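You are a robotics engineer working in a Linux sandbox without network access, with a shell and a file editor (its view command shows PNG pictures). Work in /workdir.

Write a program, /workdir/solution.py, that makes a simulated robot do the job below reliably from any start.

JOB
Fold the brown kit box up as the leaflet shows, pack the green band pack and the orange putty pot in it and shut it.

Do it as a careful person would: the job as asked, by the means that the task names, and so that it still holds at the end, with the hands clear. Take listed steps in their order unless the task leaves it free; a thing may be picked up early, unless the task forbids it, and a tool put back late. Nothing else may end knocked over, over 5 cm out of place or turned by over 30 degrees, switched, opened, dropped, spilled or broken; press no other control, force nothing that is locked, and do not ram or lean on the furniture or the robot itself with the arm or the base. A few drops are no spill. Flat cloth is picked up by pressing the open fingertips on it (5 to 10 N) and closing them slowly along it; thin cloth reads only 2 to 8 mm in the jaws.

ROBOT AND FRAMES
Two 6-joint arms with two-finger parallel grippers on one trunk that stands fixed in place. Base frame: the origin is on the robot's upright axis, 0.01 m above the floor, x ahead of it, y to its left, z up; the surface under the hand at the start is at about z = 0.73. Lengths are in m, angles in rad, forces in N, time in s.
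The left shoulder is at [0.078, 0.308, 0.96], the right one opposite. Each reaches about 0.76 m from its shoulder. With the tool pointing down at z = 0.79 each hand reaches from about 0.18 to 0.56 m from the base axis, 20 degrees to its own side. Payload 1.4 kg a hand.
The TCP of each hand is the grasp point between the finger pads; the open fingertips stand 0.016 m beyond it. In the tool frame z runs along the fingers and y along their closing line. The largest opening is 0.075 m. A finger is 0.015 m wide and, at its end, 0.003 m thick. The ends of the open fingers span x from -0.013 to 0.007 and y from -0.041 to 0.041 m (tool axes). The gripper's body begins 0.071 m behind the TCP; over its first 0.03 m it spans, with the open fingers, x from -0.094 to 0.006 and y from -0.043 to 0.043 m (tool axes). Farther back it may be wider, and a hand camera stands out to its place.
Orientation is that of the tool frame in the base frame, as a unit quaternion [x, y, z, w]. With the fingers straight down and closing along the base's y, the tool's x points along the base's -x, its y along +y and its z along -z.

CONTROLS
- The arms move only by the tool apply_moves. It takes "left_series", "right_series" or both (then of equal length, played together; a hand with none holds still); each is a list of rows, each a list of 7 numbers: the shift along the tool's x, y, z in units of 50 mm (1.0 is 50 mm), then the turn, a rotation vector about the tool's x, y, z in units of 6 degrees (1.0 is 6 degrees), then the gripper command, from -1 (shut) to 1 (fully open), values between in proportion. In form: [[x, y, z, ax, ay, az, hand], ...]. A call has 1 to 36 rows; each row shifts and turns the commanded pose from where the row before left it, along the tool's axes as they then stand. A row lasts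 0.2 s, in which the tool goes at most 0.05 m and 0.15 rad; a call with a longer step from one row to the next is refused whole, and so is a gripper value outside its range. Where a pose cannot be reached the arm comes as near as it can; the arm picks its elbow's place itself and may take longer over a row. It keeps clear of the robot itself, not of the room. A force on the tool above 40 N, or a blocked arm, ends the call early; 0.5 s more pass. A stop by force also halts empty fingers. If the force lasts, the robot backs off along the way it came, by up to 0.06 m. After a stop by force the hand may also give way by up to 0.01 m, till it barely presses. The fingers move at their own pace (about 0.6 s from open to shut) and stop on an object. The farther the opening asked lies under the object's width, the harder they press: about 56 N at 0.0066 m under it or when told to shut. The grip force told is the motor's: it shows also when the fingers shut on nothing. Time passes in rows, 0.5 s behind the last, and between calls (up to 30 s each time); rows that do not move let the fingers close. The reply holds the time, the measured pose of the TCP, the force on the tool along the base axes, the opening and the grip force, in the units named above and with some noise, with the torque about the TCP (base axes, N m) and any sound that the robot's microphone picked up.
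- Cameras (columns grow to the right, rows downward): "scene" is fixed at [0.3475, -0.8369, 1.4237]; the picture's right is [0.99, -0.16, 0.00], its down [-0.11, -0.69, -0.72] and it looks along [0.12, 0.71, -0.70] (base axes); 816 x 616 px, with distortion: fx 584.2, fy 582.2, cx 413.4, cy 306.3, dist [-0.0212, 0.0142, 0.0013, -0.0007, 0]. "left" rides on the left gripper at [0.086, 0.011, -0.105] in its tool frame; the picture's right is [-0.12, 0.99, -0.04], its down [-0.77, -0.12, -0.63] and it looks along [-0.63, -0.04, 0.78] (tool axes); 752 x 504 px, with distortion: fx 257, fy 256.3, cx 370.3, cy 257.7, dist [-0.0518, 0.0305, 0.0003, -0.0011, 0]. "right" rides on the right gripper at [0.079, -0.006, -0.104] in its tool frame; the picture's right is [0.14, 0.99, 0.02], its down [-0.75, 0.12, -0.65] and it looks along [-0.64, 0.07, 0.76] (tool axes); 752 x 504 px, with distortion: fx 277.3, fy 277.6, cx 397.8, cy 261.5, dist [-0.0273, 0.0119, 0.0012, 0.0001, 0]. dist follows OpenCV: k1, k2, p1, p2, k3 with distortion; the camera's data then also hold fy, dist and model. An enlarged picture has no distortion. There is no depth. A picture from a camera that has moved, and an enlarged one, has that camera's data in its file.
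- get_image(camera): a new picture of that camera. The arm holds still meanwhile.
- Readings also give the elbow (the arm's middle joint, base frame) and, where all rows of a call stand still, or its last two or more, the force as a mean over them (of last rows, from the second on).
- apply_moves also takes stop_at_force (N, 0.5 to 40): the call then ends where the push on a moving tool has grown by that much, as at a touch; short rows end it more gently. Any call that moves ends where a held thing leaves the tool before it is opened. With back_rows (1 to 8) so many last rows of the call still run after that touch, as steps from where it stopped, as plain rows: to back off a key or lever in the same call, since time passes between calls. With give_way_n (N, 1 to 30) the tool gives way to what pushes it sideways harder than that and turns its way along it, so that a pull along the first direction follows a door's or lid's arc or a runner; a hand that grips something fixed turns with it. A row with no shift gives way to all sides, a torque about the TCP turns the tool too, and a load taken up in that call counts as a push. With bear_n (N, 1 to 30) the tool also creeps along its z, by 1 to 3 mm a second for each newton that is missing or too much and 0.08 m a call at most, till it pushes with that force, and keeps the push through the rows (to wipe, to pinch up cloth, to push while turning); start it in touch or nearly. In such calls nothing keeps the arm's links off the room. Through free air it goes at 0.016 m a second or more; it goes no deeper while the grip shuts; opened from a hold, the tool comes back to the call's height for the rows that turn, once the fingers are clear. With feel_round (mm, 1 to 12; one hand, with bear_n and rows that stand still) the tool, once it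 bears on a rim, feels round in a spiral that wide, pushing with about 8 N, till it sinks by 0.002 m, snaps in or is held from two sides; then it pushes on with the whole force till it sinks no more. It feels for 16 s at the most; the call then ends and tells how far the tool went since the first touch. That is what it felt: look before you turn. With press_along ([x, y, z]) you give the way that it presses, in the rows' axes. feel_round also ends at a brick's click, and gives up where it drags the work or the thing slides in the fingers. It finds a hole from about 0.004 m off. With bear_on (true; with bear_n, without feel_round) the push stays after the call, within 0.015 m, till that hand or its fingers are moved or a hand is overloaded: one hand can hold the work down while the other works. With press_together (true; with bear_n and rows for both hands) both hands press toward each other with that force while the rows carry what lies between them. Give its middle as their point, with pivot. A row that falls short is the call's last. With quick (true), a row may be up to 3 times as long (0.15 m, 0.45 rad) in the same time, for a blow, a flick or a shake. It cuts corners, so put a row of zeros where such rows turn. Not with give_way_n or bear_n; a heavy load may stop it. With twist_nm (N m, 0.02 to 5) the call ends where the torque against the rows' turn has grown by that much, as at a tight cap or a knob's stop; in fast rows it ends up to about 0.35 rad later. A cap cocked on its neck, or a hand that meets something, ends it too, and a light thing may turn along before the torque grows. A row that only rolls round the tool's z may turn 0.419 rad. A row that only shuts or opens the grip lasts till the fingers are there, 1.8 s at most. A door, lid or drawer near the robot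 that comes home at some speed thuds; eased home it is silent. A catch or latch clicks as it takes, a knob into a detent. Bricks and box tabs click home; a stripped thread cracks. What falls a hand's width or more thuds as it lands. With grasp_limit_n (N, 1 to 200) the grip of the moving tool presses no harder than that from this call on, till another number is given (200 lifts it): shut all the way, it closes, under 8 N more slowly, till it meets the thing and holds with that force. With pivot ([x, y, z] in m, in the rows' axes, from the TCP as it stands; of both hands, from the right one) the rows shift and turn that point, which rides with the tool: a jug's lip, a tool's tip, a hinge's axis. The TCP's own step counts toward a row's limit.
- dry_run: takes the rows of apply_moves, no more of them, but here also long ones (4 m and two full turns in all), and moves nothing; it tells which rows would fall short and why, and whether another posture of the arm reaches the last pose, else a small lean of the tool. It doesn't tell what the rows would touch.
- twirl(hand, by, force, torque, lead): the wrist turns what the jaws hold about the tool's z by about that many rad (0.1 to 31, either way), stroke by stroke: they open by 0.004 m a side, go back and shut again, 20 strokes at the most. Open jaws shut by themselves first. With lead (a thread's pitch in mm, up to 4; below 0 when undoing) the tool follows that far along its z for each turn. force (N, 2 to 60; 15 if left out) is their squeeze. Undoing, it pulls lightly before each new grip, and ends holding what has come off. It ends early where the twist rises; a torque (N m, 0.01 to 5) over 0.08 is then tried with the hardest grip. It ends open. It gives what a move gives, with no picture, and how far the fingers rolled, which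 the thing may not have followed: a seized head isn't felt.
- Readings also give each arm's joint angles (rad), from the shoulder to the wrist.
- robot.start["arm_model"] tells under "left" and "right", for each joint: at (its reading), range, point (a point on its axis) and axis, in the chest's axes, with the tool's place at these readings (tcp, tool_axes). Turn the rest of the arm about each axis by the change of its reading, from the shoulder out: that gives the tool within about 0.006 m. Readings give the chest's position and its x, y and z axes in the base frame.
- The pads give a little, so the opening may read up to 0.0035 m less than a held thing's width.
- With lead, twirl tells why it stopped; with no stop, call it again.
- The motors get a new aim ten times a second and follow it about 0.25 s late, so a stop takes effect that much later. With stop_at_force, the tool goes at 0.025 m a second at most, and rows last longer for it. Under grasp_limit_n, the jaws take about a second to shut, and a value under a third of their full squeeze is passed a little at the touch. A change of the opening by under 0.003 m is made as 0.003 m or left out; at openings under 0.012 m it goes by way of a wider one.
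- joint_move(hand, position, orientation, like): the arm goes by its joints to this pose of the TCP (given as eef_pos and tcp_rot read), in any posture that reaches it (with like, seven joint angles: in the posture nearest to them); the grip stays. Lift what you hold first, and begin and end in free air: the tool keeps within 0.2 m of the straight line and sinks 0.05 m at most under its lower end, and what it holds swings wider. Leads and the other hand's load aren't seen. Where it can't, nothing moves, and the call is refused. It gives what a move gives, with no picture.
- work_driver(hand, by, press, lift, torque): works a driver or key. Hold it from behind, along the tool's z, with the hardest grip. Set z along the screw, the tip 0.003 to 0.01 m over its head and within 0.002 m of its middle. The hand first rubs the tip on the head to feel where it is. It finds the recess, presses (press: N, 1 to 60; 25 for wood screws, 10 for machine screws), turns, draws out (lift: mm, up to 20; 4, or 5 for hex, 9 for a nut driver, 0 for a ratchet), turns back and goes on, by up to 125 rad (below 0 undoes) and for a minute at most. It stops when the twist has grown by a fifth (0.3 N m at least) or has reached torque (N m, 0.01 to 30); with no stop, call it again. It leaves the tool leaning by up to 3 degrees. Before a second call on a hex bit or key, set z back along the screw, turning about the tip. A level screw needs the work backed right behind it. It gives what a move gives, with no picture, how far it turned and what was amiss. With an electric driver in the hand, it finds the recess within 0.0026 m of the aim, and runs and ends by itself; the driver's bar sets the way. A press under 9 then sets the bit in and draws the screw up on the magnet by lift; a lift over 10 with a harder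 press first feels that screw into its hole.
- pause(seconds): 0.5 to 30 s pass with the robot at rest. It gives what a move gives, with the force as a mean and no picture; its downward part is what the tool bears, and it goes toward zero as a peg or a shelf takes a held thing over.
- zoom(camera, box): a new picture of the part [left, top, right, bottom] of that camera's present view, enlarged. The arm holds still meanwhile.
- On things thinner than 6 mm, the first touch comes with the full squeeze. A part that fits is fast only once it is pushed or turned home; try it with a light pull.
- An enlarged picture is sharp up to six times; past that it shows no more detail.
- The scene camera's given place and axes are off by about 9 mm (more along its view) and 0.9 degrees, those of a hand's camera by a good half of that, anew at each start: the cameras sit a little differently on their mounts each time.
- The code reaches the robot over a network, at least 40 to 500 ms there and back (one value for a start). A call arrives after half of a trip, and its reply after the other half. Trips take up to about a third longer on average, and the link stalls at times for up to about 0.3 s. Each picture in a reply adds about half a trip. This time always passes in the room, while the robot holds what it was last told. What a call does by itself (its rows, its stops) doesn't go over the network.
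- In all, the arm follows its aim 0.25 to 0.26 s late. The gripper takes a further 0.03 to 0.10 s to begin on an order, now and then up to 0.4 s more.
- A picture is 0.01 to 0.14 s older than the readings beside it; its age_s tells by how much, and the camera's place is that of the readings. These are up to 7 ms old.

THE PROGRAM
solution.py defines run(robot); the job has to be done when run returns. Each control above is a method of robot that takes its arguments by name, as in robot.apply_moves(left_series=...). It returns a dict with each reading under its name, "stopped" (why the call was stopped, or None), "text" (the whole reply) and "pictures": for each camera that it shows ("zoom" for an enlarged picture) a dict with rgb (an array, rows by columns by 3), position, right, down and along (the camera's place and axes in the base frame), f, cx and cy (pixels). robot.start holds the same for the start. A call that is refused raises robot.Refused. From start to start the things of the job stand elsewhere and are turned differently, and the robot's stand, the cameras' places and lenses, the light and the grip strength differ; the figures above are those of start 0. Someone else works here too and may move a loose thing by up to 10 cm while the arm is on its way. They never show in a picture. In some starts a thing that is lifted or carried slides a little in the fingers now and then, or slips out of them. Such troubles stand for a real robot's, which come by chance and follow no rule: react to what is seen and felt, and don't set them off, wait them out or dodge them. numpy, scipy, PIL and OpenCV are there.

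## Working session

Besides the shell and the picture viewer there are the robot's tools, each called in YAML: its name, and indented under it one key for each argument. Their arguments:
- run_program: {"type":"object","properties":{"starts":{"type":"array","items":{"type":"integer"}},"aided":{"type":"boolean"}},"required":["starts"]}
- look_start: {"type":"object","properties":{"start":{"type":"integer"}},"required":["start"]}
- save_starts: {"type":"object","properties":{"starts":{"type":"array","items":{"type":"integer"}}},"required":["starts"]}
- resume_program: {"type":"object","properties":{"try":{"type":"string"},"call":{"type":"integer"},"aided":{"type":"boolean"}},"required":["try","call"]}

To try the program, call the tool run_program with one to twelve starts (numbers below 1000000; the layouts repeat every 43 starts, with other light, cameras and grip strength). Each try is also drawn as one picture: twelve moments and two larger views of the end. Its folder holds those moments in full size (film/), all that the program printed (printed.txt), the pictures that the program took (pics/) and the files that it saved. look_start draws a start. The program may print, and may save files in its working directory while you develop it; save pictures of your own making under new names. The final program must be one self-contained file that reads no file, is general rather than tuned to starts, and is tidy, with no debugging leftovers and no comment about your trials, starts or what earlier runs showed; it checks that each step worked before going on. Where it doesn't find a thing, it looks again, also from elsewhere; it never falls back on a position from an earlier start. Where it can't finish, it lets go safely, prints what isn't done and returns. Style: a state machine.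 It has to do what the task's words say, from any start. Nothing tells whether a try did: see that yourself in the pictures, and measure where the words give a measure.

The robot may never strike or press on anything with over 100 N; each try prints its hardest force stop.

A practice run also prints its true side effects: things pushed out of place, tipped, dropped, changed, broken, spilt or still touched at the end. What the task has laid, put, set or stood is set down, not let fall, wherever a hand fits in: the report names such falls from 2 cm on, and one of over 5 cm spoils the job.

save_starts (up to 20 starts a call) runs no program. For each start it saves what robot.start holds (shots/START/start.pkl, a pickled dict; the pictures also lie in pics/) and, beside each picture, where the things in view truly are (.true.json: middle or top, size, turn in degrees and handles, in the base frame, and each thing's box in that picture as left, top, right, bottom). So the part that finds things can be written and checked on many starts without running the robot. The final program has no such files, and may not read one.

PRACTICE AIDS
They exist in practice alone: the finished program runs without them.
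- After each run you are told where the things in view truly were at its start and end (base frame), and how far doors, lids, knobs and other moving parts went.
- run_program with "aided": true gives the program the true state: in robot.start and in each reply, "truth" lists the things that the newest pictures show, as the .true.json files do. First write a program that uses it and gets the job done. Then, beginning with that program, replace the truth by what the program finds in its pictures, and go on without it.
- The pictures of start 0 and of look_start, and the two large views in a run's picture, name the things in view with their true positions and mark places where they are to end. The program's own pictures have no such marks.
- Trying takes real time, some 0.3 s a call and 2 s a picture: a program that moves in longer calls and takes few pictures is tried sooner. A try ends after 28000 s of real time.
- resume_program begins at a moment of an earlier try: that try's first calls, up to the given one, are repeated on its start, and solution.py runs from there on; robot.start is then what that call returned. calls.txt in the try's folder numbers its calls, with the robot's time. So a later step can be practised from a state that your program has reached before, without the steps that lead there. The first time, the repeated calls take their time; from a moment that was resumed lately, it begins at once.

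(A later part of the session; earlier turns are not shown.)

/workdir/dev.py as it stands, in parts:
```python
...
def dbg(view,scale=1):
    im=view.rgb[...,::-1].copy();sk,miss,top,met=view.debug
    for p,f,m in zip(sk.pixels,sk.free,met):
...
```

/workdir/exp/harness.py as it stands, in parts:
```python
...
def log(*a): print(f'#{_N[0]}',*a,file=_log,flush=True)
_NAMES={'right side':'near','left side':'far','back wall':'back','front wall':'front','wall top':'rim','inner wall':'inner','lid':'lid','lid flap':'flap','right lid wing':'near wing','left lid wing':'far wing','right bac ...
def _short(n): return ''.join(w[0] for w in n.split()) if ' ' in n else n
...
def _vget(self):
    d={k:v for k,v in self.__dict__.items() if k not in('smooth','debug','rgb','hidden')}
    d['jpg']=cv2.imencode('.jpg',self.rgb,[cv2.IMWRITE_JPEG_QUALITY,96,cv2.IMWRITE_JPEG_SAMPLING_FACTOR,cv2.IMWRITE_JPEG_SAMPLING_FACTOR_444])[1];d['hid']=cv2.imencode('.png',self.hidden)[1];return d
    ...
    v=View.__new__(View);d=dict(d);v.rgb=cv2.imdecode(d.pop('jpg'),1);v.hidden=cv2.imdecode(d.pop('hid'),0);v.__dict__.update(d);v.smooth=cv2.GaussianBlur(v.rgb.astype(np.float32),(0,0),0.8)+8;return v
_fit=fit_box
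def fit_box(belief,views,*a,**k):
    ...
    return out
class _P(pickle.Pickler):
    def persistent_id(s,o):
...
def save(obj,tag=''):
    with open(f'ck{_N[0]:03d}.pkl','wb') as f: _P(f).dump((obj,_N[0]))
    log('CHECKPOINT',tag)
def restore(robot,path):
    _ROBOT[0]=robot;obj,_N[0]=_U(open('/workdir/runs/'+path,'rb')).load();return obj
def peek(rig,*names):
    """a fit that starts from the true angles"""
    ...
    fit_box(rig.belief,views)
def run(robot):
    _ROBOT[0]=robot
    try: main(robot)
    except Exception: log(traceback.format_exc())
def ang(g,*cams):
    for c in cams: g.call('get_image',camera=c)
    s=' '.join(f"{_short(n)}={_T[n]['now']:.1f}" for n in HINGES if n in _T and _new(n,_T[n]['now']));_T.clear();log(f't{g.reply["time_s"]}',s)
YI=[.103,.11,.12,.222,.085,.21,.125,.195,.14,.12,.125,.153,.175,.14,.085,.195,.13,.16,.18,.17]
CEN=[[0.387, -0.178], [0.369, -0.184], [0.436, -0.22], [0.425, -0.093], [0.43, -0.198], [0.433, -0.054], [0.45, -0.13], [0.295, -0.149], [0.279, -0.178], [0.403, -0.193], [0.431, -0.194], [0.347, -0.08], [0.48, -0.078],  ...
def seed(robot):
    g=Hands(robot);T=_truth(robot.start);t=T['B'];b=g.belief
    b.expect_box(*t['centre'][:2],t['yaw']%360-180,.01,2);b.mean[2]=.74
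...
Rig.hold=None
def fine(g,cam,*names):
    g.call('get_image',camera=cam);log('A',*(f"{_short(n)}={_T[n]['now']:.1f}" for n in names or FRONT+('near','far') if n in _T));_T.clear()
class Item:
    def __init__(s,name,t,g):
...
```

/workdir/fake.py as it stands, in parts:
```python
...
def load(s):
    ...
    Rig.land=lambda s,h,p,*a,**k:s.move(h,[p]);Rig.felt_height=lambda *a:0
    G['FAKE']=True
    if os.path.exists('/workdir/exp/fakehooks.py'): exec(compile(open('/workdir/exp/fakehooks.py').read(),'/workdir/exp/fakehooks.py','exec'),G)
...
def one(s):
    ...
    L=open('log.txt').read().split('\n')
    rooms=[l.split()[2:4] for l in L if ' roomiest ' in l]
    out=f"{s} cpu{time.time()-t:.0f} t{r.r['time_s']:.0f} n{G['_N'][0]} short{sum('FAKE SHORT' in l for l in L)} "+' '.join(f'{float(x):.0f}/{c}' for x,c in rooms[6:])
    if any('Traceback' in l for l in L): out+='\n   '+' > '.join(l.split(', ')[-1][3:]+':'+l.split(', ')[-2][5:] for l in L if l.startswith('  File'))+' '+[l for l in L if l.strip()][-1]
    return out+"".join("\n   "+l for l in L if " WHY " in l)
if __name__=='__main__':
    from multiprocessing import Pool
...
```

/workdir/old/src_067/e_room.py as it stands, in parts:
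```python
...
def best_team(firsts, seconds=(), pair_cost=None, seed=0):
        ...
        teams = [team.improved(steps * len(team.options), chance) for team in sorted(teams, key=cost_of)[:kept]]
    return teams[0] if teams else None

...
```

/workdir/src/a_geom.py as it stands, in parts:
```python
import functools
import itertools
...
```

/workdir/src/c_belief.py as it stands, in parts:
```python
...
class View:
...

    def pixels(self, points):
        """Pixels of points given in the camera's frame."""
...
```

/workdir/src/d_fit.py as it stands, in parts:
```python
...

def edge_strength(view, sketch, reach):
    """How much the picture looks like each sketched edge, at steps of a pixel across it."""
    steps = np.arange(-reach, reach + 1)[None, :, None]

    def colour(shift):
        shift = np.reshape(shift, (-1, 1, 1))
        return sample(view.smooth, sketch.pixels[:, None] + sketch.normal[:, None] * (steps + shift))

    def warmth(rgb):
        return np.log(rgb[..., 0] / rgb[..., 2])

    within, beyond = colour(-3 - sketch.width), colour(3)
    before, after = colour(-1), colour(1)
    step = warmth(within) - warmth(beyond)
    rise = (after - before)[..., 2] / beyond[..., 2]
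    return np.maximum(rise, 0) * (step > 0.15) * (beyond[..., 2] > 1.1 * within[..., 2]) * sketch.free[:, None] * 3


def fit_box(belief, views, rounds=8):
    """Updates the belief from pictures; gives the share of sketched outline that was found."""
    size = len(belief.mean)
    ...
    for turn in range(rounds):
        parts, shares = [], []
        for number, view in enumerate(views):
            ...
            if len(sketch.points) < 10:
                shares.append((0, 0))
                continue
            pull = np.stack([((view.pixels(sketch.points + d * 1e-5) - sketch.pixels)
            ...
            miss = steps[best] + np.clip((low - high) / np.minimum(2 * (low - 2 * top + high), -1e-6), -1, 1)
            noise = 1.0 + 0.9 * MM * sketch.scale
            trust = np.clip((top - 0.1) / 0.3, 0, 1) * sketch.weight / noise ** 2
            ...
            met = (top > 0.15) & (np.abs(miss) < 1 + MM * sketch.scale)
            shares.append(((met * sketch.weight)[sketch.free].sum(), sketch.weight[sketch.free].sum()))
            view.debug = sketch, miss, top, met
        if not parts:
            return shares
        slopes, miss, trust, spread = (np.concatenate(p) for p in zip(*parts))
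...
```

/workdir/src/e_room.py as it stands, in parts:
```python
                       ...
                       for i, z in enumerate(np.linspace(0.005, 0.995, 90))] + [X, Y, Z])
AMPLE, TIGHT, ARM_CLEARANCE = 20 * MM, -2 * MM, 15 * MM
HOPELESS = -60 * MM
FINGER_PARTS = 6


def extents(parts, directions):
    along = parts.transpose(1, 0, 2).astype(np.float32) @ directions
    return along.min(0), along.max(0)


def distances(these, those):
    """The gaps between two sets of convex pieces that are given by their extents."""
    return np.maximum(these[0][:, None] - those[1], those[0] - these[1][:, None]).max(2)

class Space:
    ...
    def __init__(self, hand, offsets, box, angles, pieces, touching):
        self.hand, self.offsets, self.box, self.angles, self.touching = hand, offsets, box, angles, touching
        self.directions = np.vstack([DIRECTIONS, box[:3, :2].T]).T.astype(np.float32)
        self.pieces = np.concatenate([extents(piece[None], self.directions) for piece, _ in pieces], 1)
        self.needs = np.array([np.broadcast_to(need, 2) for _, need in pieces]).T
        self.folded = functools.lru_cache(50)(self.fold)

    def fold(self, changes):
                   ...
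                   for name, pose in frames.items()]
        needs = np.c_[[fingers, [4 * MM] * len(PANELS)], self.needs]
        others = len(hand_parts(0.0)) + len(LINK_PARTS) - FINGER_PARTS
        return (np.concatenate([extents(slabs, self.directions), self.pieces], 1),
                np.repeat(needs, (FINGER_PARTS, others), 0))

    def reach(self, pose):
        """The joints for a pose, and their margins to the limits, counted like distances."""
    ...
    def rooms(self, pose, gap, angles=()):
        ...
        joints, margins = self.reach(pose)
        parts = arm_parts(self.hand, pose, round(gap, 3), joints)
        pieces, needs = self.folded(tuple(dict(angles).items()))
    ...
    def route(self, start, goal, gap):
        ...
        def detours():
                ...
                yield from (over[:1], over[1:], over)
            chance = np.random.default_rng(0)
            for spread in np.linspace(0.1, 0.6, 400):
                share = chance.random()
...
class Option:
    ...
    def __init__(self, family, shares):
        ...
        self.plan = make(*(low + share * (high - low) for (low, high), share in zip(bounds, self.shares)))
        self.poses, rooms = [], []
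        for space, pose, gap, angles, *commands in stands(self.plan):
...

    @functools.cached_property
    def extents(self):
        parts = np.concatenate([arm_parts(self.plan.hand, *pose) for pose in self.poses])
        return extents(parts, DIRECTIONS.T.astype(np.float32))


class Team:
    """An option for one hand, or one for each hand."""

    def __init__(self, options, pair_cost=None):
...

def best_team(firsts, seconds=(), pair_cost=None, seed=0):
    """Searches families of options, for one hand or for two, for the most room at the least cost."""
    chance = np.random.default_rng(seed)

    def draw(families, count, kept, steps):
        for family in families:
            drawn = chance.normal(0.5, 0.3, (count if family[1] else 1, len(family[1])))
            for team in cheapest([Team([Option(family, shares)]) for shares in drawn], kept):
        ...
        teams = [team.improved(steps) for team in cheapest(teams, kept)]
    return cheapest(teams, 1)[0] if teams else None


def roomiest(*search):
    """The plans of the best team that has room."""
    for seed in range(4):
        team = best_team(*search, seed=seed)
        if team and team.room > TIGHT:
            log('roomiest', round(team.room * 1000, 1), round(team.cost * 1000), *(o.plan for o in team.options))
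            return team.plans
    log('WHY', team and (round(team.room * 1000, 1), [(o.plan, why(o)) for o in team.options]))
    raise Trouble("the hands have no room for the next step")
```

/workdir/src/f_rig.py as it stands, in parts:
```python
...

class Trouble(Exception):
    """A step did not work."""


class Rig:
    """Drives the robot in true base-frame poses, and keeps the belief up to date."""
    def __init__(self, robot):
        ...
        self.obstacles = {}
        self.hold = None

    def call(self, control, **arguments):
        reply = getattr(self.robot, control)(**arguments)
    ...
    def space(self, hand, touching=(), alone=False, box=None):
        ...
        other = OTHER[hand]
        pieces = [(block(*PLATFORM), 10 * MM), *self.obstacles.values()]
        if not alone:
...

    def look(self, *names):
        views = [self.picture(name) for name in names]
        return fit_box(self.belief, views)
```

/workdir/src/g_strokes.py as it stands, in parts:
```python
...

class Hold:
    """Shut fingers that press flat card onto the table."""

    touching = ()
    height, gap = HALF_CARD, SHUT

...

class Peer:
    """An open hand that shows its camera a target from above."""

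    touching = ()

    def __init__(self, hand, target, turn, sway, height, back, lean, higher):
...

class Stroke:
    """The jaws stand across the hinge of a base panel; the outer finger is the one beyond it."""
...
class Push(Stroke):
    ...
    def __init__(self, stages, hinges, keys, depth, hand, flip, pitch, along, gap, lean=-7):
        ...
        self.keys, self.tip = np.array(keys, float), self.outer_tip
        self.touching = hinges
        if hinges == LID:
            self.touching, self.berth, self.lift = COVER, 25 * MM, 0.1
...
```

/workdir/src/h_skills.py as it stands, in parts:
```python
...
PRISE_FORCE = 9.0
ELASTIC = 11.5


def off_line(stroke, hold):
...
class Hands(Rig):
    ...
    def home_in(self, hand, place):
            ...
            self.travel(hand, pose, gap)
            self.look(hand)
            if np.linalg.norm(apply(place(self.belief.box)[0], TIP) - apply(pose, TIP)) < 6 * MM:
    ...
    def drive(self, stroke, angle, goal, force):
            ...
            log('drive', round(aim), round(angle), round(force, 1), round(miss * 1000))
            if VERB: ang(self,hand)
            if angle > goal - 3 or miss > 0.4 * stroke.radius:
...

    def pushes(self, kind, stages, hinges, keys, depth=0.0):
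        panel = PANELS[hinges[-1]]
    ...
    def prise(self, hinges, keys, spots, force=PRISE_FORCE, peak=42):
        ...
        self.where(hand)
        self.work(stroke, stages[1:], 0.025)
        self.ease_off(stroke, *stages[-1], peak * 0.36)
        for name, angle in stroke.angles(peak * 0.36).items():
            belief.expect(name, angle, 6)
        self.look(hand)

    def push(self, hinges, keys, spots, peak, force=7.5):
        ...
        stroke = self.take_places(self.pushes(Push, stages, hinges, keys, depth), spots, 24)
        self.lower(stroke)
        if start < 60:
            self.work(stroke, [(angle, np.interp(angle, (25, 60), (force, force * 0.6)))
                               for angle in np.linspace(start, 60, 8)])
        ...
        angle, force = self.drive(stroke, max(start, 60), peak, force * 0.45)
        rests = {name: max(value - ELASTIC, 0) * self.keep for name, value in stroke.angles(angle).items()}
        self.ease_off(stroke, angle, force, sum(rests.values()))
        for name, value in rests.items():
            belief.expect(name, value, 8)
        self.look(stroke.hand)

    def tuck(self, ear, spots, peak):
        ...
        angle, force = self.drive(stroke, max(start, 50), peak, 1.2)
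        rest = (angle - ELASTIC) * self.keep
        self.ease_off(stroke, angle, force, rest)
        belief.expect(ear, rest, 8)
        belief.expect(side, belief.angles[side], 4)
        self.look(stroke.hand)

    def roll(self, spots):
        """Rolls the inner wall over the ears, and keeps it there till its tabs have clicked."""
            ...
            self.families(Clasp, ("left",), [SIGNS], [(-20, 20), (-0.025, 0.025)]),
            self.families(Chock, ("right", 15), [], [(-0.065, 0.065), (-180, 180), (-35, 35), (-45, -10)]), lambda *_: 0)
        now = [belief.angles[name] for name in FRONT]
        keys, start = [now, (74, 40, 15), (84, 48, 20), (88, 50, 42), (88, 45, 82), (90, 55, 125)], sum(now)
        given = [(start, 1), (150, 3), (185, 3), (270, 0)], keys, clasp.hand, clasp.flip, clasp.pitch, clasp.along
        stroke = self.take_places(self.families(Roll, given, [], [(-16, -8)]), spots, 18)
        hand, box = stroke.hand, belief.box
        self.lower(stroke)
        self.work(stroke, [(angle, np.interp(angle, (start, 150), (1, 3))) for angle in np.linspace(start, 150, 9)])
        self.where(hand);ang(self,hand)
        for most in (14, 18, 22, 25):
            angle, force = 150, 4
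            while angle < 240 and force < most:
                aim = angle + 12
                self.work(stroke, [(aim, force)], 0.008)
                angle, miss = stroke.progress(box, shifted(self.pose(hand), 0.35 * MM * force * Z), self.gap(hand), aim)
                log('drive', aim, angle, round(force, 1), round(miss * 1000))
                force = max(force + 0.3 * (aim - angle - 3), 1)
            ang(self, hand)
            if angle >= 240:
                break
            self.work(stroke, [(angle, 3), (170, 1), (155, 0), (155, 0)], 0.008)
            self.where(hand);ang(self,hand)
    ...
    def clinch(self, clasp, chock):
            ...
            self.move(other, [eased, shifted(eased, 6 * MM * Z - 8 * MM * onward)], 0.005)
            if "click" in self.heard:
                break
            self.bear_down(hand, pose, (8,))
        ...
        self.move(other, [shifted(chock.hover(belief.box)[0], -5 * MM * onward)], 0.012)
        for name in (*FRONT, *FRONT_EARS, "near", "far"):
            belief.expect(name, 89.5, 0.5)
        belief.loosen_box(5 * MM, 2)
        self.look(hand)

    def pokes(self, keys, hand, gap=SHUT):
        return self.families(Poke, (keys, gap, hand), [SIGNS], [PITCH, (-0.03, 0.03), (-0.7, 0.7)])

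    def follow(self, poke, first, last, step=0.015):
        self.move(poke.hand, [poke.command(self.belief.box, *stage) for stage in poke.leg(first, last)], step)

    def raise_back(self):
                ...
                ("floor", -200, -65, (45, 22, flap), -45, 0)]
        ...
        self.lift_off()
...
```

View /workdir/tmp/m.png

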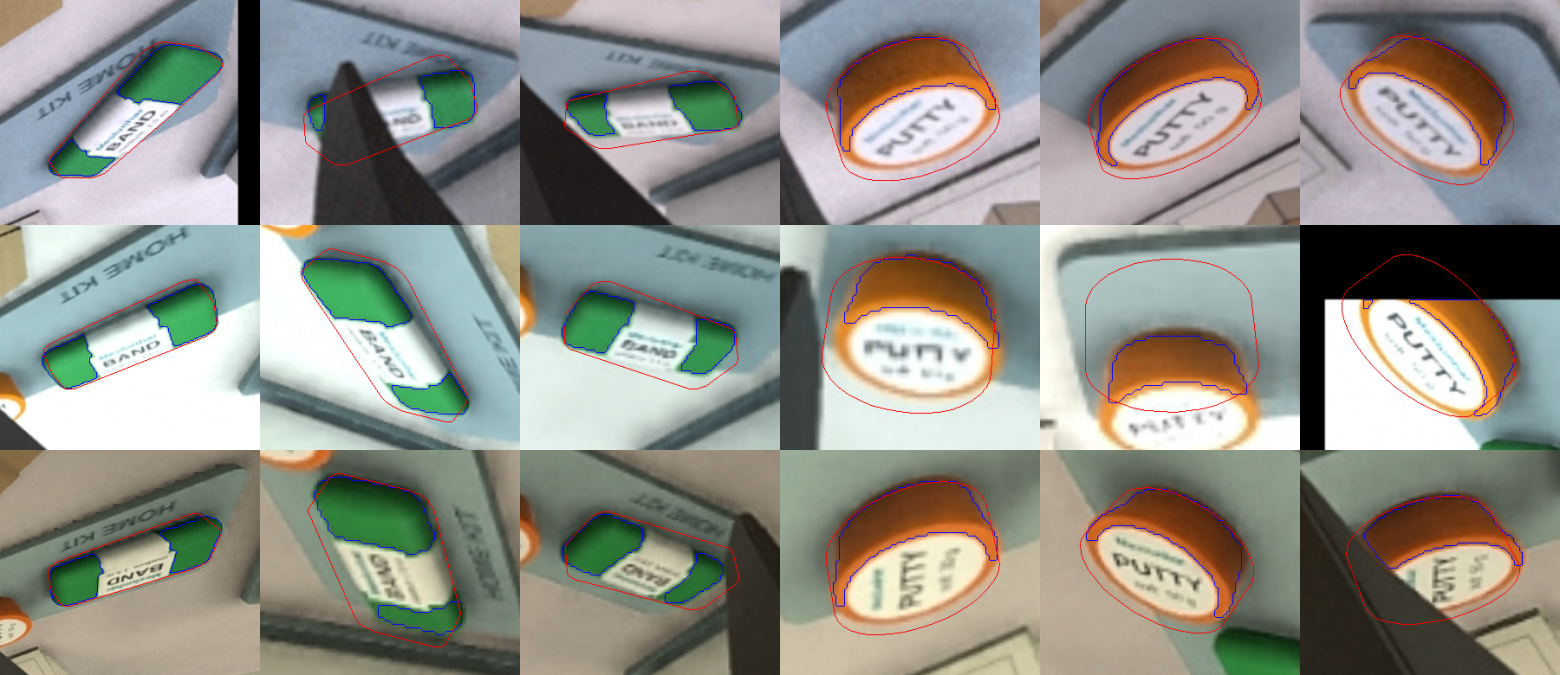

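```bash
cd /workdir; python3 - <<'E'
from ed import *
span('i','    def __init__(self, name, size, corner, tint):','        self.pose, self.packed','''    def __init__(self, name, size, corner, edge, tint):
        self.name, self.size, self.tint = name, np.array(size) * MM, np.array(tint)
        self.round = size[0] == size[1]
        core, rises = np.sign(ROUND) * (self.size / 2 - corner * MM), np.radians([0, 45, 90])
        self.body = np.vstack([prism(core + ROUND * (corner - edge + edge * np.sin(rise)) * MM, low, self.size[2] - low)
                               for rise, low in zip(rises, edge * (1 - np.cos(rises)) * MM)])
''')
span('i','        mask = (self.tint(','        if not len(pixels)','''        strength = ((colour @ self.tint.T).min(2) * (view.smooth.max(2) > 35)).astype(np.float32)
        broad = cv2.morphologyEx(strength, cv2.MORPH_OPEN, np.ones((5, 5)))
        labels = cv2.connectedComponents((strength > np.clip(broad + 0.15, 0.25, 1)).astype(np.uint8))[1]
        pixels = np.argwhere(np.isin(labels, labels[broad > 1.1]))[:, ::-1]
''')
span('i','def make_items',None,'''def make_items():
    return [Item("green band pack", (100, 46, 18), 9, 8, [(-2.5, 2.5, 0), (0, 5, -5)]),
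            Item("orange putty pot", (56, 56, 24), 28, 2, [(1.9, -0.95, -0.95)])]
''')
E
python3 tmp/t6.py; rm tmp/m.png; python3 tmp/t7.py
```

```text
1 6 | 1.0 [-4 2 -0] 0.7 [-3 -4 1] 0.6 [34 15 -71] | 1.0 [-0 -0] 1.0 [11 1] 1.0 [9 -2]
3 5 | 1.0 [-8 1 0] 0.7 [-11 0 -0] 0.6 [23 -11 -64] | 1.0 [-6 -3] 1.0 [-3 -0] 0.9 [-5 1]
4 6 | 1.0 [5 -2 -0] 1.0 [4 -5 -0] 0.9 [2 -5 -0] | 1.0 [11 1] 1.0 [8 -2] 1.0 [13 -4]
5 4 | 0.8 [-6 -2 -3] 0.6 [7 -3 -18] 0.5 [-7 -1 0] | 1.0 [-1 2] 1.0 [9 3] 1.0 [12 1]
7 6 | 1.0 [-3 2 -1] 1.0 [-6 -5 -3] 1.0 [-1 -0 1] | 1.0 [2 -5] 0.9 [-1 -4] 0.8 [-1 -4]
8 6 | 1.0 [-10 3 0] 1.0 [-8 -1 -2] 0.8 [-7 2 -1] | 1.0 [1 -1] 1.0 [-2 -1] 0.8 [-4 -0]
10 3 | 0.7 [-8 -2 2] 0.6 [-11 5 2] 0.6 [-9 1 0] | 1.0 [-7 -9] 1.0 [-3 -1] 1.0 [-6 -3]
12 3 | 1.0 [3 -16 -1] 1.0 [1 -7 0] 0.7 [-2 -13 1] | 1.0 [3 -10] 1.0 [8 -10] 1.0 [6 -12]
14 5 | 1.0 [-2 7 1] 1.0 [-4 -1 -0] 1.0 [-3 5 -0] | 1.0 [3 5] 1.0 [0 -1] 1.0 [0 0]
17 7 | 1.0 [-4 8 4] 0.7 [-6 4 6] 0.6 [-6 9 6] | 1.0 [2 6] 0.9 [3 9] 0.9 [10 7]
```

```bash
cd /workdir; for r in 035 036 053 054 055 067 068 070; do echo $r $(ls runs/${r}_start0/ | grep fit | tr -d 'fit.pkl'); done; cat > tmp/t8.py <<'E'
import sys;sys.path.insert(0,'/workdir')
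from dev import *
F=sorted(glob.glob('runs/036*/fit*'));G=sorted(glob.glob('runs/067*/fit*'));H=sorted(glob.glob('runs/068*/fit*'));I=sorted(glob.glob('runs/054*/fit*'))
ims=[]
for f in F[5],F[9],F[-2],I[8],G[4],H[4]:
    b,vs,d=loadfit(f);ims.append(vs[0].rgb[...,::-1])
tile(ims,3,560)
E
rm tmp/m.png; python3 tmp/t8.py
```

```text
035 044 058 062 070 081 085 096 111 115 119 123 132 134 149 151 166 170 178 180 195 199 201 203
036 170 178 180 195 199 210 225 229 238 251 255 257 264 284 286 305
053 400 404 406 410 415 425 437 442 451 475
054 480 492 502 504 521 523 535 539 549 580
055 585 595 597 609
067 540 550 564 568 576 578 592 596 606 620 624 628 633 635 645 657
068 661 666 690 700 713 719 721 723 726 728
070 723 726 728 731 734
```

View /workdir/tmp/m.png

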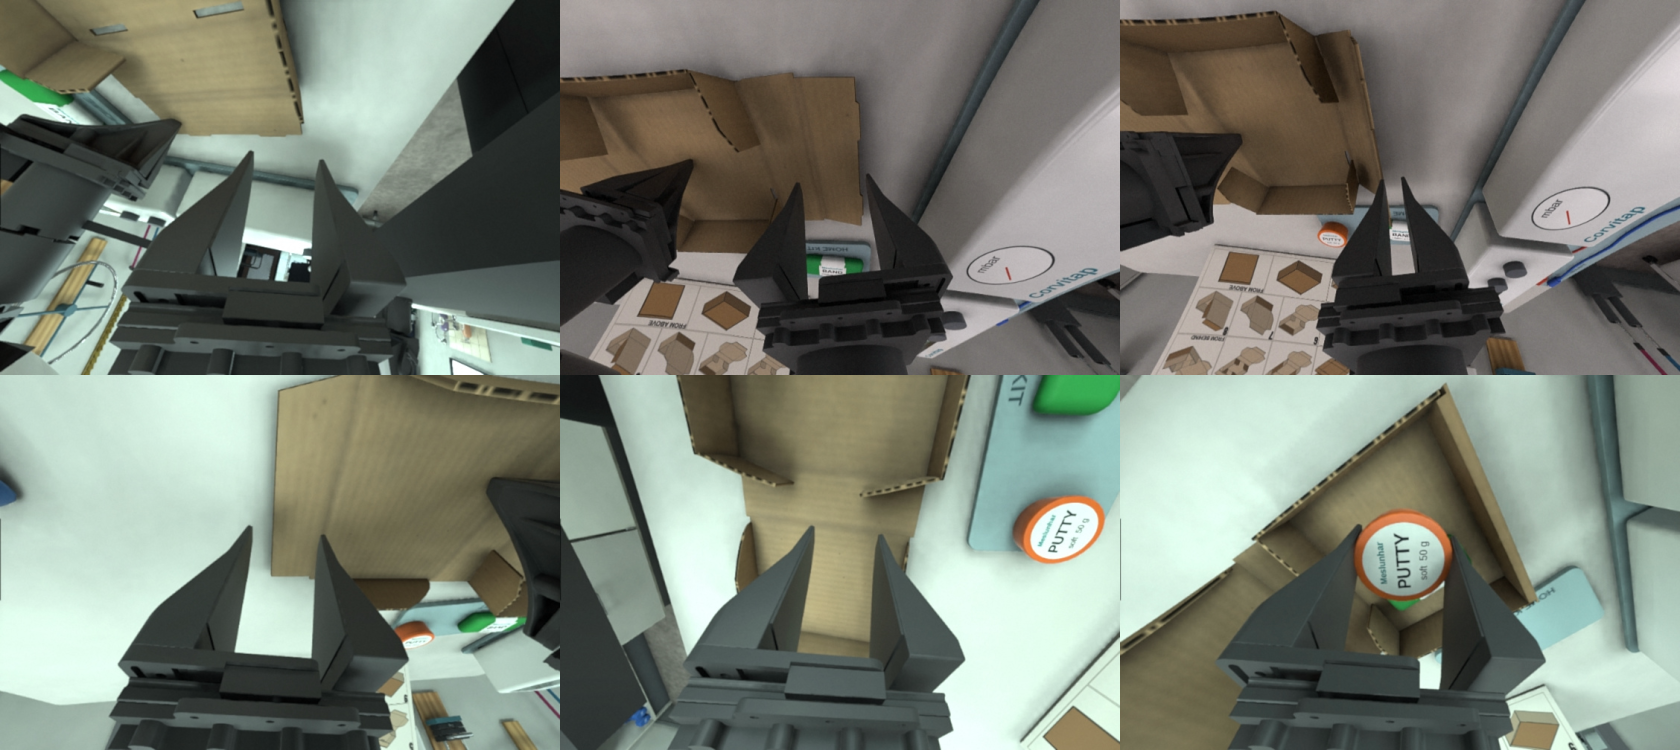

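```bash
cd /workdir; python3 - <<'E'
from ed import *
sub('c','''    def pixels(self, points):''','''    @functools.cached_property
    def contrast(self):
        """The steepness of the brightness, beyond what grain and soft shading give round about."""
        grey = np.log(self.smooth.mean(2) + 10)
        steep = np.hypot(*np.gradient(grey))
        usual = cv2.medianBlur(np.minimum(steep * 2000, 255).astype(np.uint8), 21) / np.float32(2000)
        return cv2.GaussianBlur(steep, (0, 0), 0.7) / (2 * usual + 0.012)

    def pixels(self, points):''')
E
cat > tmp/t9.py <<'E'
import sys;sys.path.insert(0,'/workdir')
from dev import *
R={}
for f in sum((sorted(glob.glob(f'runs/{r}*/fit*')) for r in('035','036','053','054','067','068')),[]):
    b,vs,d=loadfit(f);fit_box(b,vs)
    for v in vs:
        if v.name=='scene': continue
        sk=Sketch(v,inverse(b.camera(v)[0])@b.box,b.angles)
        if len(sk.points)<10: continue
        def st(o): return np.max([np.mean([sample(v.contrast,sk.pixels+sk.normal*(o+k-sk.width*a)[:,None]) for a in(0,.5,1)],0) for k in(-2,-1,0,1,2)],0)
        a,c=st(0),st(np.where(np.random.rand(len(sk.width))<.5,14,-14))
        for n,m in(('free',sk.free),('slot',sk.slot),('crease',~sk.free&sk.crease),('cutface',~sk.free&~sk.crease&~sk.slot&(sk.width>1)),('cut',~sk.free&~sk.crease&~sk.slot&(sk.width<=1))): R.setdefault(n,[]).append(np.c_[a,c][m])
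for n,r in R.items(): r=np.vstack(r);print(n,len(r),np.percentile(r[:,0],(10,25,50,75)),np.percentile(r[:,1],(50,75,90)))
E
python3 tmp/t9.py; python3 -c "
import pickle;print(len(pickle.load(open('/workdir/tmp/feas.pkl','rb'))))"; cat tmp/feas.log
```

```text
free 10240 [0.96 1.51 2.56 4.05] [0.35 0.47 0.93]
slot 736 [0.36 0.61 1.2  2.12] [0.37 0.47 0.7 ]
crease 5053 [0.51 0.85 1.54 2.12] [0.41 0.53 1.22]
cutface 1622 [0.85 1.18 1.64 2.29] [0.4  0.52 1.03]
cut 3505 [0.44 0.66 1.19 1.98] [0.42 0.55 1.18]
92
```

```bash
cd /workdir; python3 - <<'E'
from ed import *
span('d','def edge_strength','def fit_box','''def edge_strength(view, sketch, reach):
    """How much the picture looks like each sketched edge, at steps of a pixel across it."""
    steps = np.arange(-reach, reach + 1)[None, :, None]

    def across(image, shift):
        shift = np.reshape(shift, (-1, 1, 1))
        return sample(image, sketch.pixels[:, None] + sketch.normal[:, None] * (steps + shift))

    within, before, after, beyond = (across(view.smooth, shift) for shift in (-3 - sketch.width, -1, 1, 3))
    cooler = np.log(within[..., 0] / within[..., 2] * beyond[..., 2] / beyond[..., 0])
    rise = (after - before)[..., 2] / beyond[..., 2] * (beyond[..., 2] > 1.1 * within[..., 2])
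    contrast = np.mean([across(view.contrast, -share * sketch.width) for share in (0, 0.5, 1)], 0)
    contrast = 0.5 * np.tanh(np.maximum(contrast - 0.5, 0))
    on_dark = 0.5 * contrast * (beyond[..., 2] < within[..., 2])
    return np.where(sketch.free[:, None], np.maximum(3 * rise, on_dark) * (cooler > 0.15), contrast * (np.abs(cooler) < 0.2))


''')
sub('d','''gives the share of sketched outline that was found."""''','''gives the found and the sketched lengths of outline and of inner edges."""''')
sub('d','parts, shares = [], []','parts, lengths = [], np.zeros((2, 2))')
sub('d','                shares.append((0, 0))\n','')
sub('d','noise = 1.0 + 0.9 * MM * sketch.scale','noise = (1.0 + 0.9 * MM * sketch.scale) * np.where(sketch.free, 1, 1.5 + sketch.crease)')
span('d','            shares.append(((met','            view.debug','''            lengths += [[sketch.weight[kind & met].sum(), sketch.weight[kind].sum()] for kind in (sketch.free, ~sketch.free)]
''')
sub('d','return shares','return lengths',2)
open('/workdir/src/d_fit.py','a').write('''

def search_folds(belief, views, folds):
    """Fits the box for several guesses of how far the expected folds have come.

    Gives the best one's score, the share of its edges that was found, and its belief.
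    """
    before, fits = belief.angles, []
    change = sum(abs(angle - before[name]) for name, angle in folds.items())
    for share in np.linspace(0, 1.4, int(change / 9) + 3) if folds else [1]:
        guess = copy.deepcopy(belief)
        for name, angle in folds.items():
            guess.expect(name, before[name] + share * (angle - before[name]), 7)
        found, sketched = fit_box(guess, views).T
        score = (2 * found - sketched) @ (2, 1) - 2 * abs(share - 1)
        fits.append((score, found @ (2, 1) / (sketched @ (2, 1) + 20), guess))
    best = max(fits, key=lambda fit: fit[0])
    for score, _, rival in fits:
        for name in folds:
            if score > best[0] - 5 and abs(rival.angles[name] - best[2].angles[name]) > 10:
                best[2].expect(name, best[2].angles[name], 10)
    return best
''')
sub('a','import functools','import copy\nimport functools')
E
cat > tmp/t10.py <<'E'
import sys;sys.path.insert(0,'/workdir')
from dev import *
rg=np.random.default_rng(0)
for r in sys.argv[1:]:
    L=[loadfit(f) for f in sorted(glob.glob(f'runs/{r}*/fit*'))];o=[]
    for (b0,v0,d0),(b1,v1,d1) in zip(L,L[1:]):
        ch={n:a for n,a in b1.angles.items() if abs(a-b0.angles[n])>4 and n in d1['truth']}
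        if not ch: continue
        for b,v in((b1,v1),(b0,v0)):
            tr=b.angles;c=copy.deepcopy(b)
            for n in ch: c.expect(n,b0.angles[n],1)
            t=time.time();k=rg.uniform(.8,1.25);sc,sh,c=search_folds(c,v,{n:b0.angles[n]+k*(a-b0.angles[n]) for n,a in ch.items()})
            o.append(f'{sh:.2f} '+' '.join(f"{''.join(w[0] for w in n.split()) if ' ' in n else n}={c.angles[n]:.0f}~{c.doubt(n):.0f}/{tr[n]:.0f}" for n in ch))
        o[-2:]=[o[-2]+' || '+o[-1]]
    print(r,*o,sep='\n')
E
time python3 tmp/t10.py 035 036 053 054 067 068
```

```text
035
0.86 far=78~1/78 || 0.82 far=15~3/14
0.81 near=19~2/16 || 0.85 near=2~3/0
0.79 near=80~1/78 || 0.86 near=14~3/16
0.89 far=72~1/72 fbe=73~1/72 || 0.92 far=78~1/78 fbe=0~1/-1
0.89 near=74~1/74 nbe=73~1/73 || 0.88 near=83~1/79 nbe=-3~1/-1
0.29 far=96~2/79 ffe=4~2/10 || 0.85 far=74~1/72 ffe=-1~1/-1
036
0.79 ffe=81~1/81 || 0.84 ffe=1~1/-0
0.70 nfe=78~2/77 || 0.76 nfe=-1~1/-1
0.88 rim=12~5/13 inner=5~5/4 || 0.87 rim=2~4/0 inner=-3~5/0
0.77 front=41~1/40 rim=24~2/25 || 0.85 front=1~1/1 rim=12~3/13
0.79 front=71~1/70 rim=39~4/33 inner=30~5/38 near=80~0/79 nfe=81~7/85 far=77~2/79 || 0.80 front=40~2/40 rim=25~5/25 inner=8~5/8 near=75~0/74 nfe=77~2/77 far=76~1/74
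053
0.78 ffe=88~7/90 || 0.78 ffe=88~7/82
0.88 fw=15~2/15 || 0.90 fw=4~3/-0
0.88 fw=94~1/95 || 0.90 fw=20~3/14
054
0.91 nw=15~3/15 || 0.91 nw=-2~3/-0
0.92 nw=96~1/95 || 0.92 nw=25~2/15
0.85 flap=14~2/14 || 0.86 flap=5~3/0
0.82 flap=103~1/104 || 0.85 flap=15~2/14
067
0.76 flap=67~1/66 || 0.88 flap=19~3/15
0.79 fbe=93~2/93 || 0.77 fbe=72~2/72
0.70 nbe=92~1/92 || 0.77 nbe=71~2/73
0.75 lid=18~1/17 || 0.75 lid=1~1/0
068
0.82 back=40~1/40 || 0.60 back=-1~0/-1
0.72 back=99~1/90 lid=35~1/47 || 0.63 back=37~3/39 lid=21~5/19
real	3m43.313s
user	3m40.218s
sys	0m0.229s
```

```bash
cd /workdir; cat > tmp/feas_show.py <<'E'
import pickle,sys
R=pickle.load(open('/workdir/tmp/feas.pkl','rb'));N='farP far nearP near fbe nbe ffe nfe frontP front roll fwP fw nwP nw flapP flap lid raise shut'.split()
print(len(R),'per cell: yaw -15,0,15; cells x .33 .38 .43; yi .08 || .22')
for i,n in enumerate(N):
    if (i,.43,.22,15,0) in R: print('%6s'%n,' || '.join(' | '.join(' '.join('%3.0f'%(min(o[0] for o in R[i,x,yi,yaw,0])*1000) for yaw in(-15,0,15)) for x in(.33,.38,.43)) for yi in(.08,.22)))
E
for i in $(seq 56); do pgrep -f tmp/feas.py >/dev/null || break; sleep 10; done; python3 tmp/feas_show.py
```

```text
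360 per cell: yaw -15,0,15; cells x .33 .38 .43; yi .08 || .22
  farP   8  14  10 |  12  10  12 |  11   9 -29 ||  11  10  12 |  -3  12  11 |  -2   8  11
   far  10  -5   5 |   7   9  12 |  10   8  -0 ||   4   2   8 | -12   5  12 |  -9   4  12
 nearP -39 -35 -12 |   8   3   9 |   6  13  10 || -13 -36 -12 |   7 -14  12 |  12   1  12
  near -26 -32 -14 |   6   5  10 |  -1  10  10 || -14 -33 -13 |   2 -11   5 |   9  -5   8
   fbe  12  18  14 |  13  16  10 |  15   9  10 ||  10  13  12 |  12  12  11 |  12  11   8
   nbe -35  -3  12 |   4  17  19 |  13  18  16 || -35  -4  12 |   6  12  18 |  13  12  19
   ffe   3   3 -28 |   8   4 -20 |   7   9 -14 ||  12  12  -2 |   9  12   2 |   3   9   6
   nfe   4  -3 -35 |  12  10   2 |  13  13 -16 ||   7  -3 -35 |  11  13   6 |  12  12  10
frontP  14  12  12 |  15  14  14 |  14  15  14 ||  12  12  12 |  10  12  13 |  13  13  13
 front  -5 -10   2 |   6   7   6 |   3 -26   6 ||   2  -7   8 |  11   8  -6 |   7   9  -6
  roll -12 -11  -7 |   4  -4  -0 |  -4  -1  -4 ||  -7 -12  -9 |   8   0   6 |   7   5  -0
   fwP   7  10  11 |   9  11   4 |  12  10 -39 ||   4  12   6 |   5  12 -16 |   6  11 -38
    fw   6   6   8 |   8  13   5 |  11  13 -38 ||  -4   6   5 |  -1  11 -15 |   0  12 -46
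   nwP -45 -25  11 | -48  11  12 |  -4  11  13 || -58 -25   8 | -25   6   9 | -18  11   9
    nw -55 -23   5 | -47   7   4 |  -3   6   4 || -53 -23   4 | -25   9   3 | -14   9   8
 flapP -10  12  11 |   4  12  11 |  13  10   8 || -10  12  11 |   5  13  11 |  10  11  12
  flap  -8   9   3 |   6   9   9 |   7   9   7 ||  -8   4  10 |   6   8   9 |   9   7   8
   lid  -7  15  12 |  10  13  16 |  15  14  12 ||  -8  14  13 |   9  15  13 |  15  13  14
 raise  -8   2   0 |  -0   2  -1 |  -1   2  -3 || -10   3   3 |  -0   2   3 |  -1   2   2
  shut  -8  -3  -3 |  -3  -4  -3 |  -4  -4  -4 ||  -9  -3  -4 |  -3  -4  -3 |  -4  -4  -3
```

```bash
cd /workdir; python3 - <<'E'
import pickle
R=pickle.load(open('/workdir/tmp/feas.pkl','rb'))
for i,a in((10,(.38,.08,0)),(10,(.43,.08,15)),(18,(.38,.08,0)),(19,(.38,.08,0)),(19,(.38,.22,0)),(3,(.38,.22,0)),(9,(.43,.08,0))):
    for o in R[(i,*a,0)]: print(i,a,round(o[0]*1000),o[2][:150],o[3])
E
```

```text
10 (0.38, 0.08, 0) -4 [Clasp left inner at3 f1 p-8 g0, Hold right [-25.  60.] lean [-25. -34.] x [-0.9  0.4]] [[], []]
10 (0.38, 0.08, 0) 8 [Roll left inner at3 f1 p-8 g0, Hold right [   3. -122.] lean [-0. -0.] x [-1.  0.]] [[], []]
10 (0.38, 0.08, 0) 5 [Hold left [-8. 75.] lean [-9. 12.] x [-0.5 -0.8], Hold right [-25.  60.] lean [-25. -34.] x [-0.9  0.4]] [[], []]
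10 (0.43, 0.08, 15) -4 [Clasp left inner at-3 f1 p-17 g0, Hold right [-50.  60.] lean [-14. -40.] x [-1.   0.3]] [[], []]
10 (0.43, 0.08, 15) 10 [Roll left inner at-3 f1 p-17 g0, Hold right [  -0. -119.] lean [ 1. -1.] x [-0.6  0.8]] [[], []]
10 (0.43, 0.08, 15) 4 [Hold left [-12.  75.] lean [-16.   9.] x [-0.7 -0.7], Hold right [-50.  60.] lean [-14. -40.] x [-1.   0.3]] [[], []]
18 (0.38, 0.08, 0) 2 [Poke right lid at-0 f-1 p4 s-0.0 g0, Clamp left front at-21 f1 p-6 l4 g32] [['1:2 p7-flap'], []]
19 (0.38, 0.08, 0) -4 [Poke right lid at-1 f-1 p6 s-0.1 g75] [['1:-4 p7-lid']]
19 (0.38, 0.08, 0) 3 [Poke left lid at0 f-1 p1 s0.1 g0] [[]]
19 (0.38, 0.22, 0) -4 [Poke right lid at-1 f-1 p6 s-0.1 g75] [['1:-4 p7-lid']]
19 (0.38, 0.22, 0) 3 [Poke left lid at0 f-1 p1 s0.1 g0] [[]]
3 (0.38, 0.22, 0) -11 [Push right near at-60 f-1 p-32 g75, Hold left [ 23. -11.] lean [-1. 17.] x [-0.8  0.5]] [['0:-5 p0-near back ear', '1:-5 p0-near back ear', '2:-3 p0-near back ear', '3:-11 p16-P', '4:-0 p16-P'], []]
9 (0.43, 0.08, 0) -26 [Push left inner at-15 f-1 p-34 g70, Hold right [ 35. -35.] lean [  3. -10.] x [-0.7 -0.7]] [['0:-25 q[-54.  42.  26.  -5.  23. 129.]', '1:-17 q[-58.  40.  12.  13.  25. 125.]', '2:-10 q[-62.  49.  -9.  27.  27. 121.]', '3:-26 q[-53.  41.  28.  -6.  23. 130.]', '4:-26 q[-53.  35.  28.   0.  23. 130.]'], ['0:2 p2-far']]
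```

```bash
cd /workdir; python3 - <<'E'
from ed import *
import re
# ---- room
sub('e','AMPLE, TIGHT, ARM_CLEARANCE = 20 * MM, -2 * MM, 15 * MM\nHOPELESS = -60 * MM','AMPLE, ENOUGH, TIGHT, HOPELESS = 20 * MM, 3 * MM, -4.5 * MM, -60 * MM\nARM_CLEARANCE = 14 * MM')
sub('e','''        self.folded = functools''','''        self.load = np.zeros((0, 8, 3))
        self.folded = functools''')
span('e','        needs = np.c_[[fingers','    def reach','''        needs = np.c_[[fingers, [4 * MM] * len(PANELS)], self.needs]
        others = len(hand_parts(0.0)) + len(LINK_PARTS) + len(self.load) - FINGER_PARTS
        return (np.concatenate([extents(slabs, self.directions), self.pieces], 1),
                np.repeat(needs, (FINGER_PARTS, others), 0))

''')
sub('e','parts = arm_parts(self.hand, pose, round(gap, 3), joints)','parts = np.concatenate([arm_parts(self.hand, pose, round(gap, 3), joints), apply(pose, self.load)])')
sub('e','self.poses, rooms = [], []','self.poses, rooms = [], [self.plan.spare]')
span('e','def roomiest',None,'''def roomiest(*search):
    """The plans of the best team that has room."""
    teams = []
    for _ in range(3):
        teams = cheapest(teams + best_teams(*search), 1)
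        if teams and teams[0].room > ENOUGH:
            break
    log('roomiest', *(teams and (round(teams[0].room * 1000, 1), round(teams[0].cost * 1000), *teams[0].plans, *[why(o) for o in teams[0].options if teams[0].room < 0])))
    if not teams or teams[0].room < TIGHT:
        raise NoRoom("the hands have no room for the next step")
    return teams[0].plans
''')
sub('e','def best_team(firsts, seconds=(), pair_cost=None, seed=0):','def best_teams(firsts, seconds=(), pair_cost=None):')
sub('e','    chance = np.random.default_rng(seed)\n\n','')
sub('e','drawn = chance.normal','drawn = CHANCE.normal')
sub('e','    return cheapest(teams, 1)[0] if teams else None','    return teams')
sub('e','''            chance = np.random.default_rng(0)
''','')
sub('e','chance.','CHANCE.',0)
sub('e','FINGER_PARTS = 6\n','''FINGER_PARTS = 6
CHANCE = np.random.default_rng(0)


class Trouble(Exception):
    """A step did not work."""


class NoRoom(Trouble):
    """A step cannot be made where things now stand."""
''')
sub('f','''

class Trouble(Exception):
    """A step did not work."""
''','')
sub('f','*self.obstacles.values()]','*((piece, 0) for piece in self.obstacles.values())]')
span('f','    def look(self',None,'''    def overview(self):
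        view = View("scene", self.call("get_image", camera="scene")["pictures"]["scene"])
        self.mask_robot(view)
        return view

    def look(self, *names, folds=()):
        """Brings the belief up to date; folds are the angles that the last stroke should have left."""
        self.take_in([self.picture(name) for name in names], dict(folds))

    def take_in(self, views, folds):
        """Fits the box to these views; where it is not as believed, searches the table for it."""
        score, share, found = search_folds(self.belief, views, folds)
        if share < 0.6:
            moved = copy.deepcopy(self.belief)
            locate_box(moved, [*views, self.overview()], np.arange(-48, 49, 3))
            score, share, found = max((score, share, found), search_folds(moved, views, folds), key=lambda fit: fit[0])
        report(self.belief, views, folds, share, found)
        if share < 0.45:
            raise Trouble("the box does not look as expected")
        self.belief.mean, self.belief.cov = found.mean, found.cov
''')
# ---- strokes
sub('g','''class Hold:
    """Shut fingers that press flat card onto the table."""

    touching = ()
''','''class Plan:
    """A way to use a hand: the panels that its fingers may touch, and distances of its own to be kept."""

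    touching, spare = (), ()


class Hold(Plan):
    """Shut fingers that press flat card onto the table."""

''')
sub('g','''class Peer:
    """An open hand that shows its camera a target from above."""

    touching = ()
''','''class Peer(Plan):
    """An open hand that shows its camera a target from above."""
''')
sub('g','class Stroke:','class Stroke(Plan):')
sub('g','''        self.touching = hinges
''','''        self.touching = hinges + tuple(name for name in PANELS if name.endswith("ear") and PANELS[name].parent in hinges)
''')
# ---- skills
s=open('src/h_skills.py').read()
s=re.sub(r'^( +)(.*);((?:fine|ang)\(.*)$',r'\1\2\n\1\3',s,flags=re.M);s=s.replace('if VERB: ang(','ang(').replace(', lambda *_: 0)',')');open('src/h_skills.py','w').write(s)
sub('h','''        for name, angle in stroke.angles(peak * 0.36).items():
            belief.expect(name, angle, 6)
        self.look(hand)
''','''        self.look(hand, folds=stroke.angles(peak * 0.36))
''')
sub('h','''        for name, value in rests.items():
            belief.expect(name, value, 8)
        self.look(stroke.hand)
''','''        self.look(stroke.hand, folds=rests)
        return angle
''')
sub('h','''        belief.expect(ear, rest, 8)
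        belief.expect(side, belief.angles[side], 4)
        self.look(stroke.hand)
''','''        belief.expect(side, belief.angles[side], 4)
        self.look(stroke.hand, folds={ear: rest})
        return angle
''')
sub('h','''        keys, start = [now, (74, 40, 15), (84, 48, 20), (88, 50, 42), (88, 45, 82), (90, 55, 125)], sum(now)
''','''        start = sum(now)
        keys = [now] + [key for key in ROLLING if sum(key) > start + 10]
''')
sub('h','ELASTIC = 11.5\n','ELASTIC = 11.5\nROLLING = [(74, 40, 15), (84, 48, 20), (88, 50, 42), (88, 45, 82), (90, 55, 125)]\n')
sub('h','''        for name in (*FRONT, *FRONT_EARS, "near", "far"):
            belief.expect(name, 89.5, 0.5)
        belief.loosen_box(5 * MM, 2)
        self.look(hand)
''','''        belief.loosen_box(5 * MM, 2)
        if "click" in self.heard:
            for name in ROLLED:
                belief.expect(name, 89.5, 0.5)
            self.look(hand)
        else:
            for name, angle in ROLLED.items():
                belief.expect(name, angle * 0.5 if name in FRONT else 78, 5)
            self.look(hand, folds={name: ROLLED[name] * 0.85 for name in FRONT})
''')
sub('h','''        for k in range(8):
            self.follow(poke, k, k+1)
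            fine(self,'right',*COVER)
''','''        self.follow(poke, 0, 5)
        fine(self,'right',*COVER)
        self.follow(poke, 5, 8)
''')
sub('h','("back", 44, 0, (91, 28, flap), -35, 2.5)','("back", 44, -4, (91, 28, flap), -35, 3)')
sub('h','''        belief.expect("back", 45, 10)
        belief.expect("lid", 22, 10)
        self.look("left")
''','''        belief.loosen_box(8 * MM, 3)
        self.look("left", "right", folds={"back": 42, "lid": 22})
''')
sub('h','''        back_keys = [("lid", 70, 25, now, -48, 0), ("lid", 70, 0, now, -48, 0.3), ("lid", 70, 0, (86, 44, flap), -36, 0.6),
''','''        lean = min(sum(now[:2]) - 118, -36)
        back_keys = [("lid", 70, 25, now, lean, 0), ("lid", 70, 0, now, lean, 0.3),
                     ("lid", 70, 0, (86, max(now[1], 44), flap), -36, 0.6),
''')
sub('h','        save(self)\n','')
sub('h','''        self.follow(back, 5, 6, 0.01)
        fine(self,'left',*COVER)
''','''        self.follow(back, 5, 6, 0.01)
        belief.loosen_box(8 * MM, 3)
        for name, angle in zip(COVER, (60, 45, flap)):
            belief.expect(name, angle, 5)
        self.look("left", "right", folds=dict(zip(COVER, (85, 85, 86))))
''')
span('h','    def pack(self','    def shift','')
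sub('h','''        for view in views:
            fit_box(self.belief, [view])
        return views
''','''        for view in views:
            self.take_in([view], {})
        return views
''')
sub('i','''        way, distance = self.fence
        wall = [way * (distance + depth) + np.cross(way, Z) * along for depth in (0.01, 1) for along in (0, 1)]
        self.pieces = [prism(wall, 0, table + 0.125)]
''','''        self.pieces = []
''')
sub('i','(GRID @ way > distance) > 0','(self.before_fence(GRID) < 0) > 0')
sub('i','''        self.spare = (outside - inside) * CELL
''','''        self.spare = (outside - inside) * CELL
        for (way, distance), start, height in ((self.fence, 10 * MM, 0.125), (self.brink, 0, 0)):
            corners = [way * (distance + depth) + np.cross(way, Z) * along for depth in (start, 1) for along in (-1, 1)]
            self.pieces.append(prism(corners, 0, table + height))
''')
sub('e','''        self.directions = np.vstack([DIRECTIONS, box[:3, :2].T]).T.astype(np.float32)
''','''        faces = [unit(np.cross(piece[1] - piece[0], Z)) for piece, _ in pieces if np.ptp(piece[:, :2]) > 1]
        self.directions = np.vstack([DIRECTIONS, box[:3, :2].T, *faces]).T.astype(np.float32)
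''')
sub('i','def __init__(self, name, size, corner, edge, tint):','def __init__(self, name, size, corner, edge, tint, berths):')
sub('i','''        self.pose, self.packed = None, False
''','''        self.berths = [frame(spin(Z, yaw), (sx * x * MM, sy * y * MM, 0)) for x, y, yaw in berths
                       for sx in (1, -1) for sy in (1, -1)]
        self.pose, self.grip, self.packed = None, None, False
''')
sub('i','(0, 5, -5)])','(0, 5, -5)], [(38, 0, 90), (20, 24, 0)])')
sub('i','(1.9, -0.95, -0.95)])','(1.9, -0.95, -0.95)], [(42, 28, 0)])')
E
cat > src/j_pack.py <<'E'


# ----------------------------------------------------------------------------
# Packing
# ----------------------------------------------------------------------------

STOWAGE = np.array([78, 65]) * MM
PINCH = 11 * MM


def bearing_of(way):
    return np.degrees(np.arctan2(way[1], way[0]))


def stowed_by(item, place):
    """How far an item at this place in the box keeps from where wings and flap come down."""
    return STOWAGE - np.abs(apply(place, item.body)[:, :2]).max(0)


def straddle(lean, roll, gap):
    """The tool with its lowest fingertip on the ground and the middle of its pads over the origin."""
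    rot = spin(Y, -lean) @ DOWN
    pose = frame(spin(X, roll)) @ tip_pose(rot[:, 2] * 9 * MM, rot, TIP - 4 * MM * X * (1 - abs(rot[2, 0])))
    return shifted(pose, -min(apply(pose, lowest_tip(rot, side * gap / 2))[2] for side in SIGNS) * Z)


class Take(Plan):
    """The jaws take an item by its sides; closing, they turn it square to themselves."""

    def __init__(self, item, hand, end, turn, lean, roll, along, slack):
        self.item, self.hand, self.end, self.turn, self.lean, self.along = item, hand, end, turn, lean, along
        askew = 0 if item.round else abs(turn)
        self.gap = min(item.size[1] + slack + 0.55 * MM * askew, OPEN)
        self.local = frame(spin(Z, end)) @ frame(spin(Z, turn), along * X) @ straddle(lean, roll, self.gap)
        self.cost = (lean ** 2 / 130 + roll ** 2 / 8 + askew ** 2 / 15) * MM + 30 * along ** 2
        self.cost += 2 * (22 * MM - slack)

    def __repr__(self):
        return f"Take {self.hand} {self.item.name[:5]} e{self.end:.0f} t{self.turn:.0f} l{self.lean:.0f} a{self.along*1000:.0f} g{self.gap*1000:.0f}"

    def pose(self, up):
        return shifted(self.item.pose @ self.local, up * Z)

    def stands(self, box):
        return [(self.pose(up), self.gap, ()) for up in (3 * MM, 0.05)]


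class Drag(Plan):
    """Shut fingertips press on an item that is out of reach and draw it towards their shoulder."""

    length = 40 * MM

    def __init__(self, item, hand, turn, lean):
        self.hand, self.way = hand, unit((SHOULDER[hand] - item.pose[:3, 3]) * [1, 1, 0])
        along = 0 if item.round else 0.3 * item.size[0] * np.sign(item.pose[:3, 0] @ self.way)
        rot = attitude(bearing_of(-self.way) + turn, bearing_of(self.way), lean)
        self.pose = tip_pose(apply(item.pose, (along, 0, item.size[2])), rot, lowest_tip(rot))
        self.cost = lean * 0.3 * MM + (0 if item.round else 0.05 * abs(item.pose[:3, 1] @ self.way))

    def stands(self, box):
        return [(shifted(self.pose, way), SHUT, ()) for way in (0.04 * Z, 0 * Z, self.length * self.way)]


class Put(Plan):
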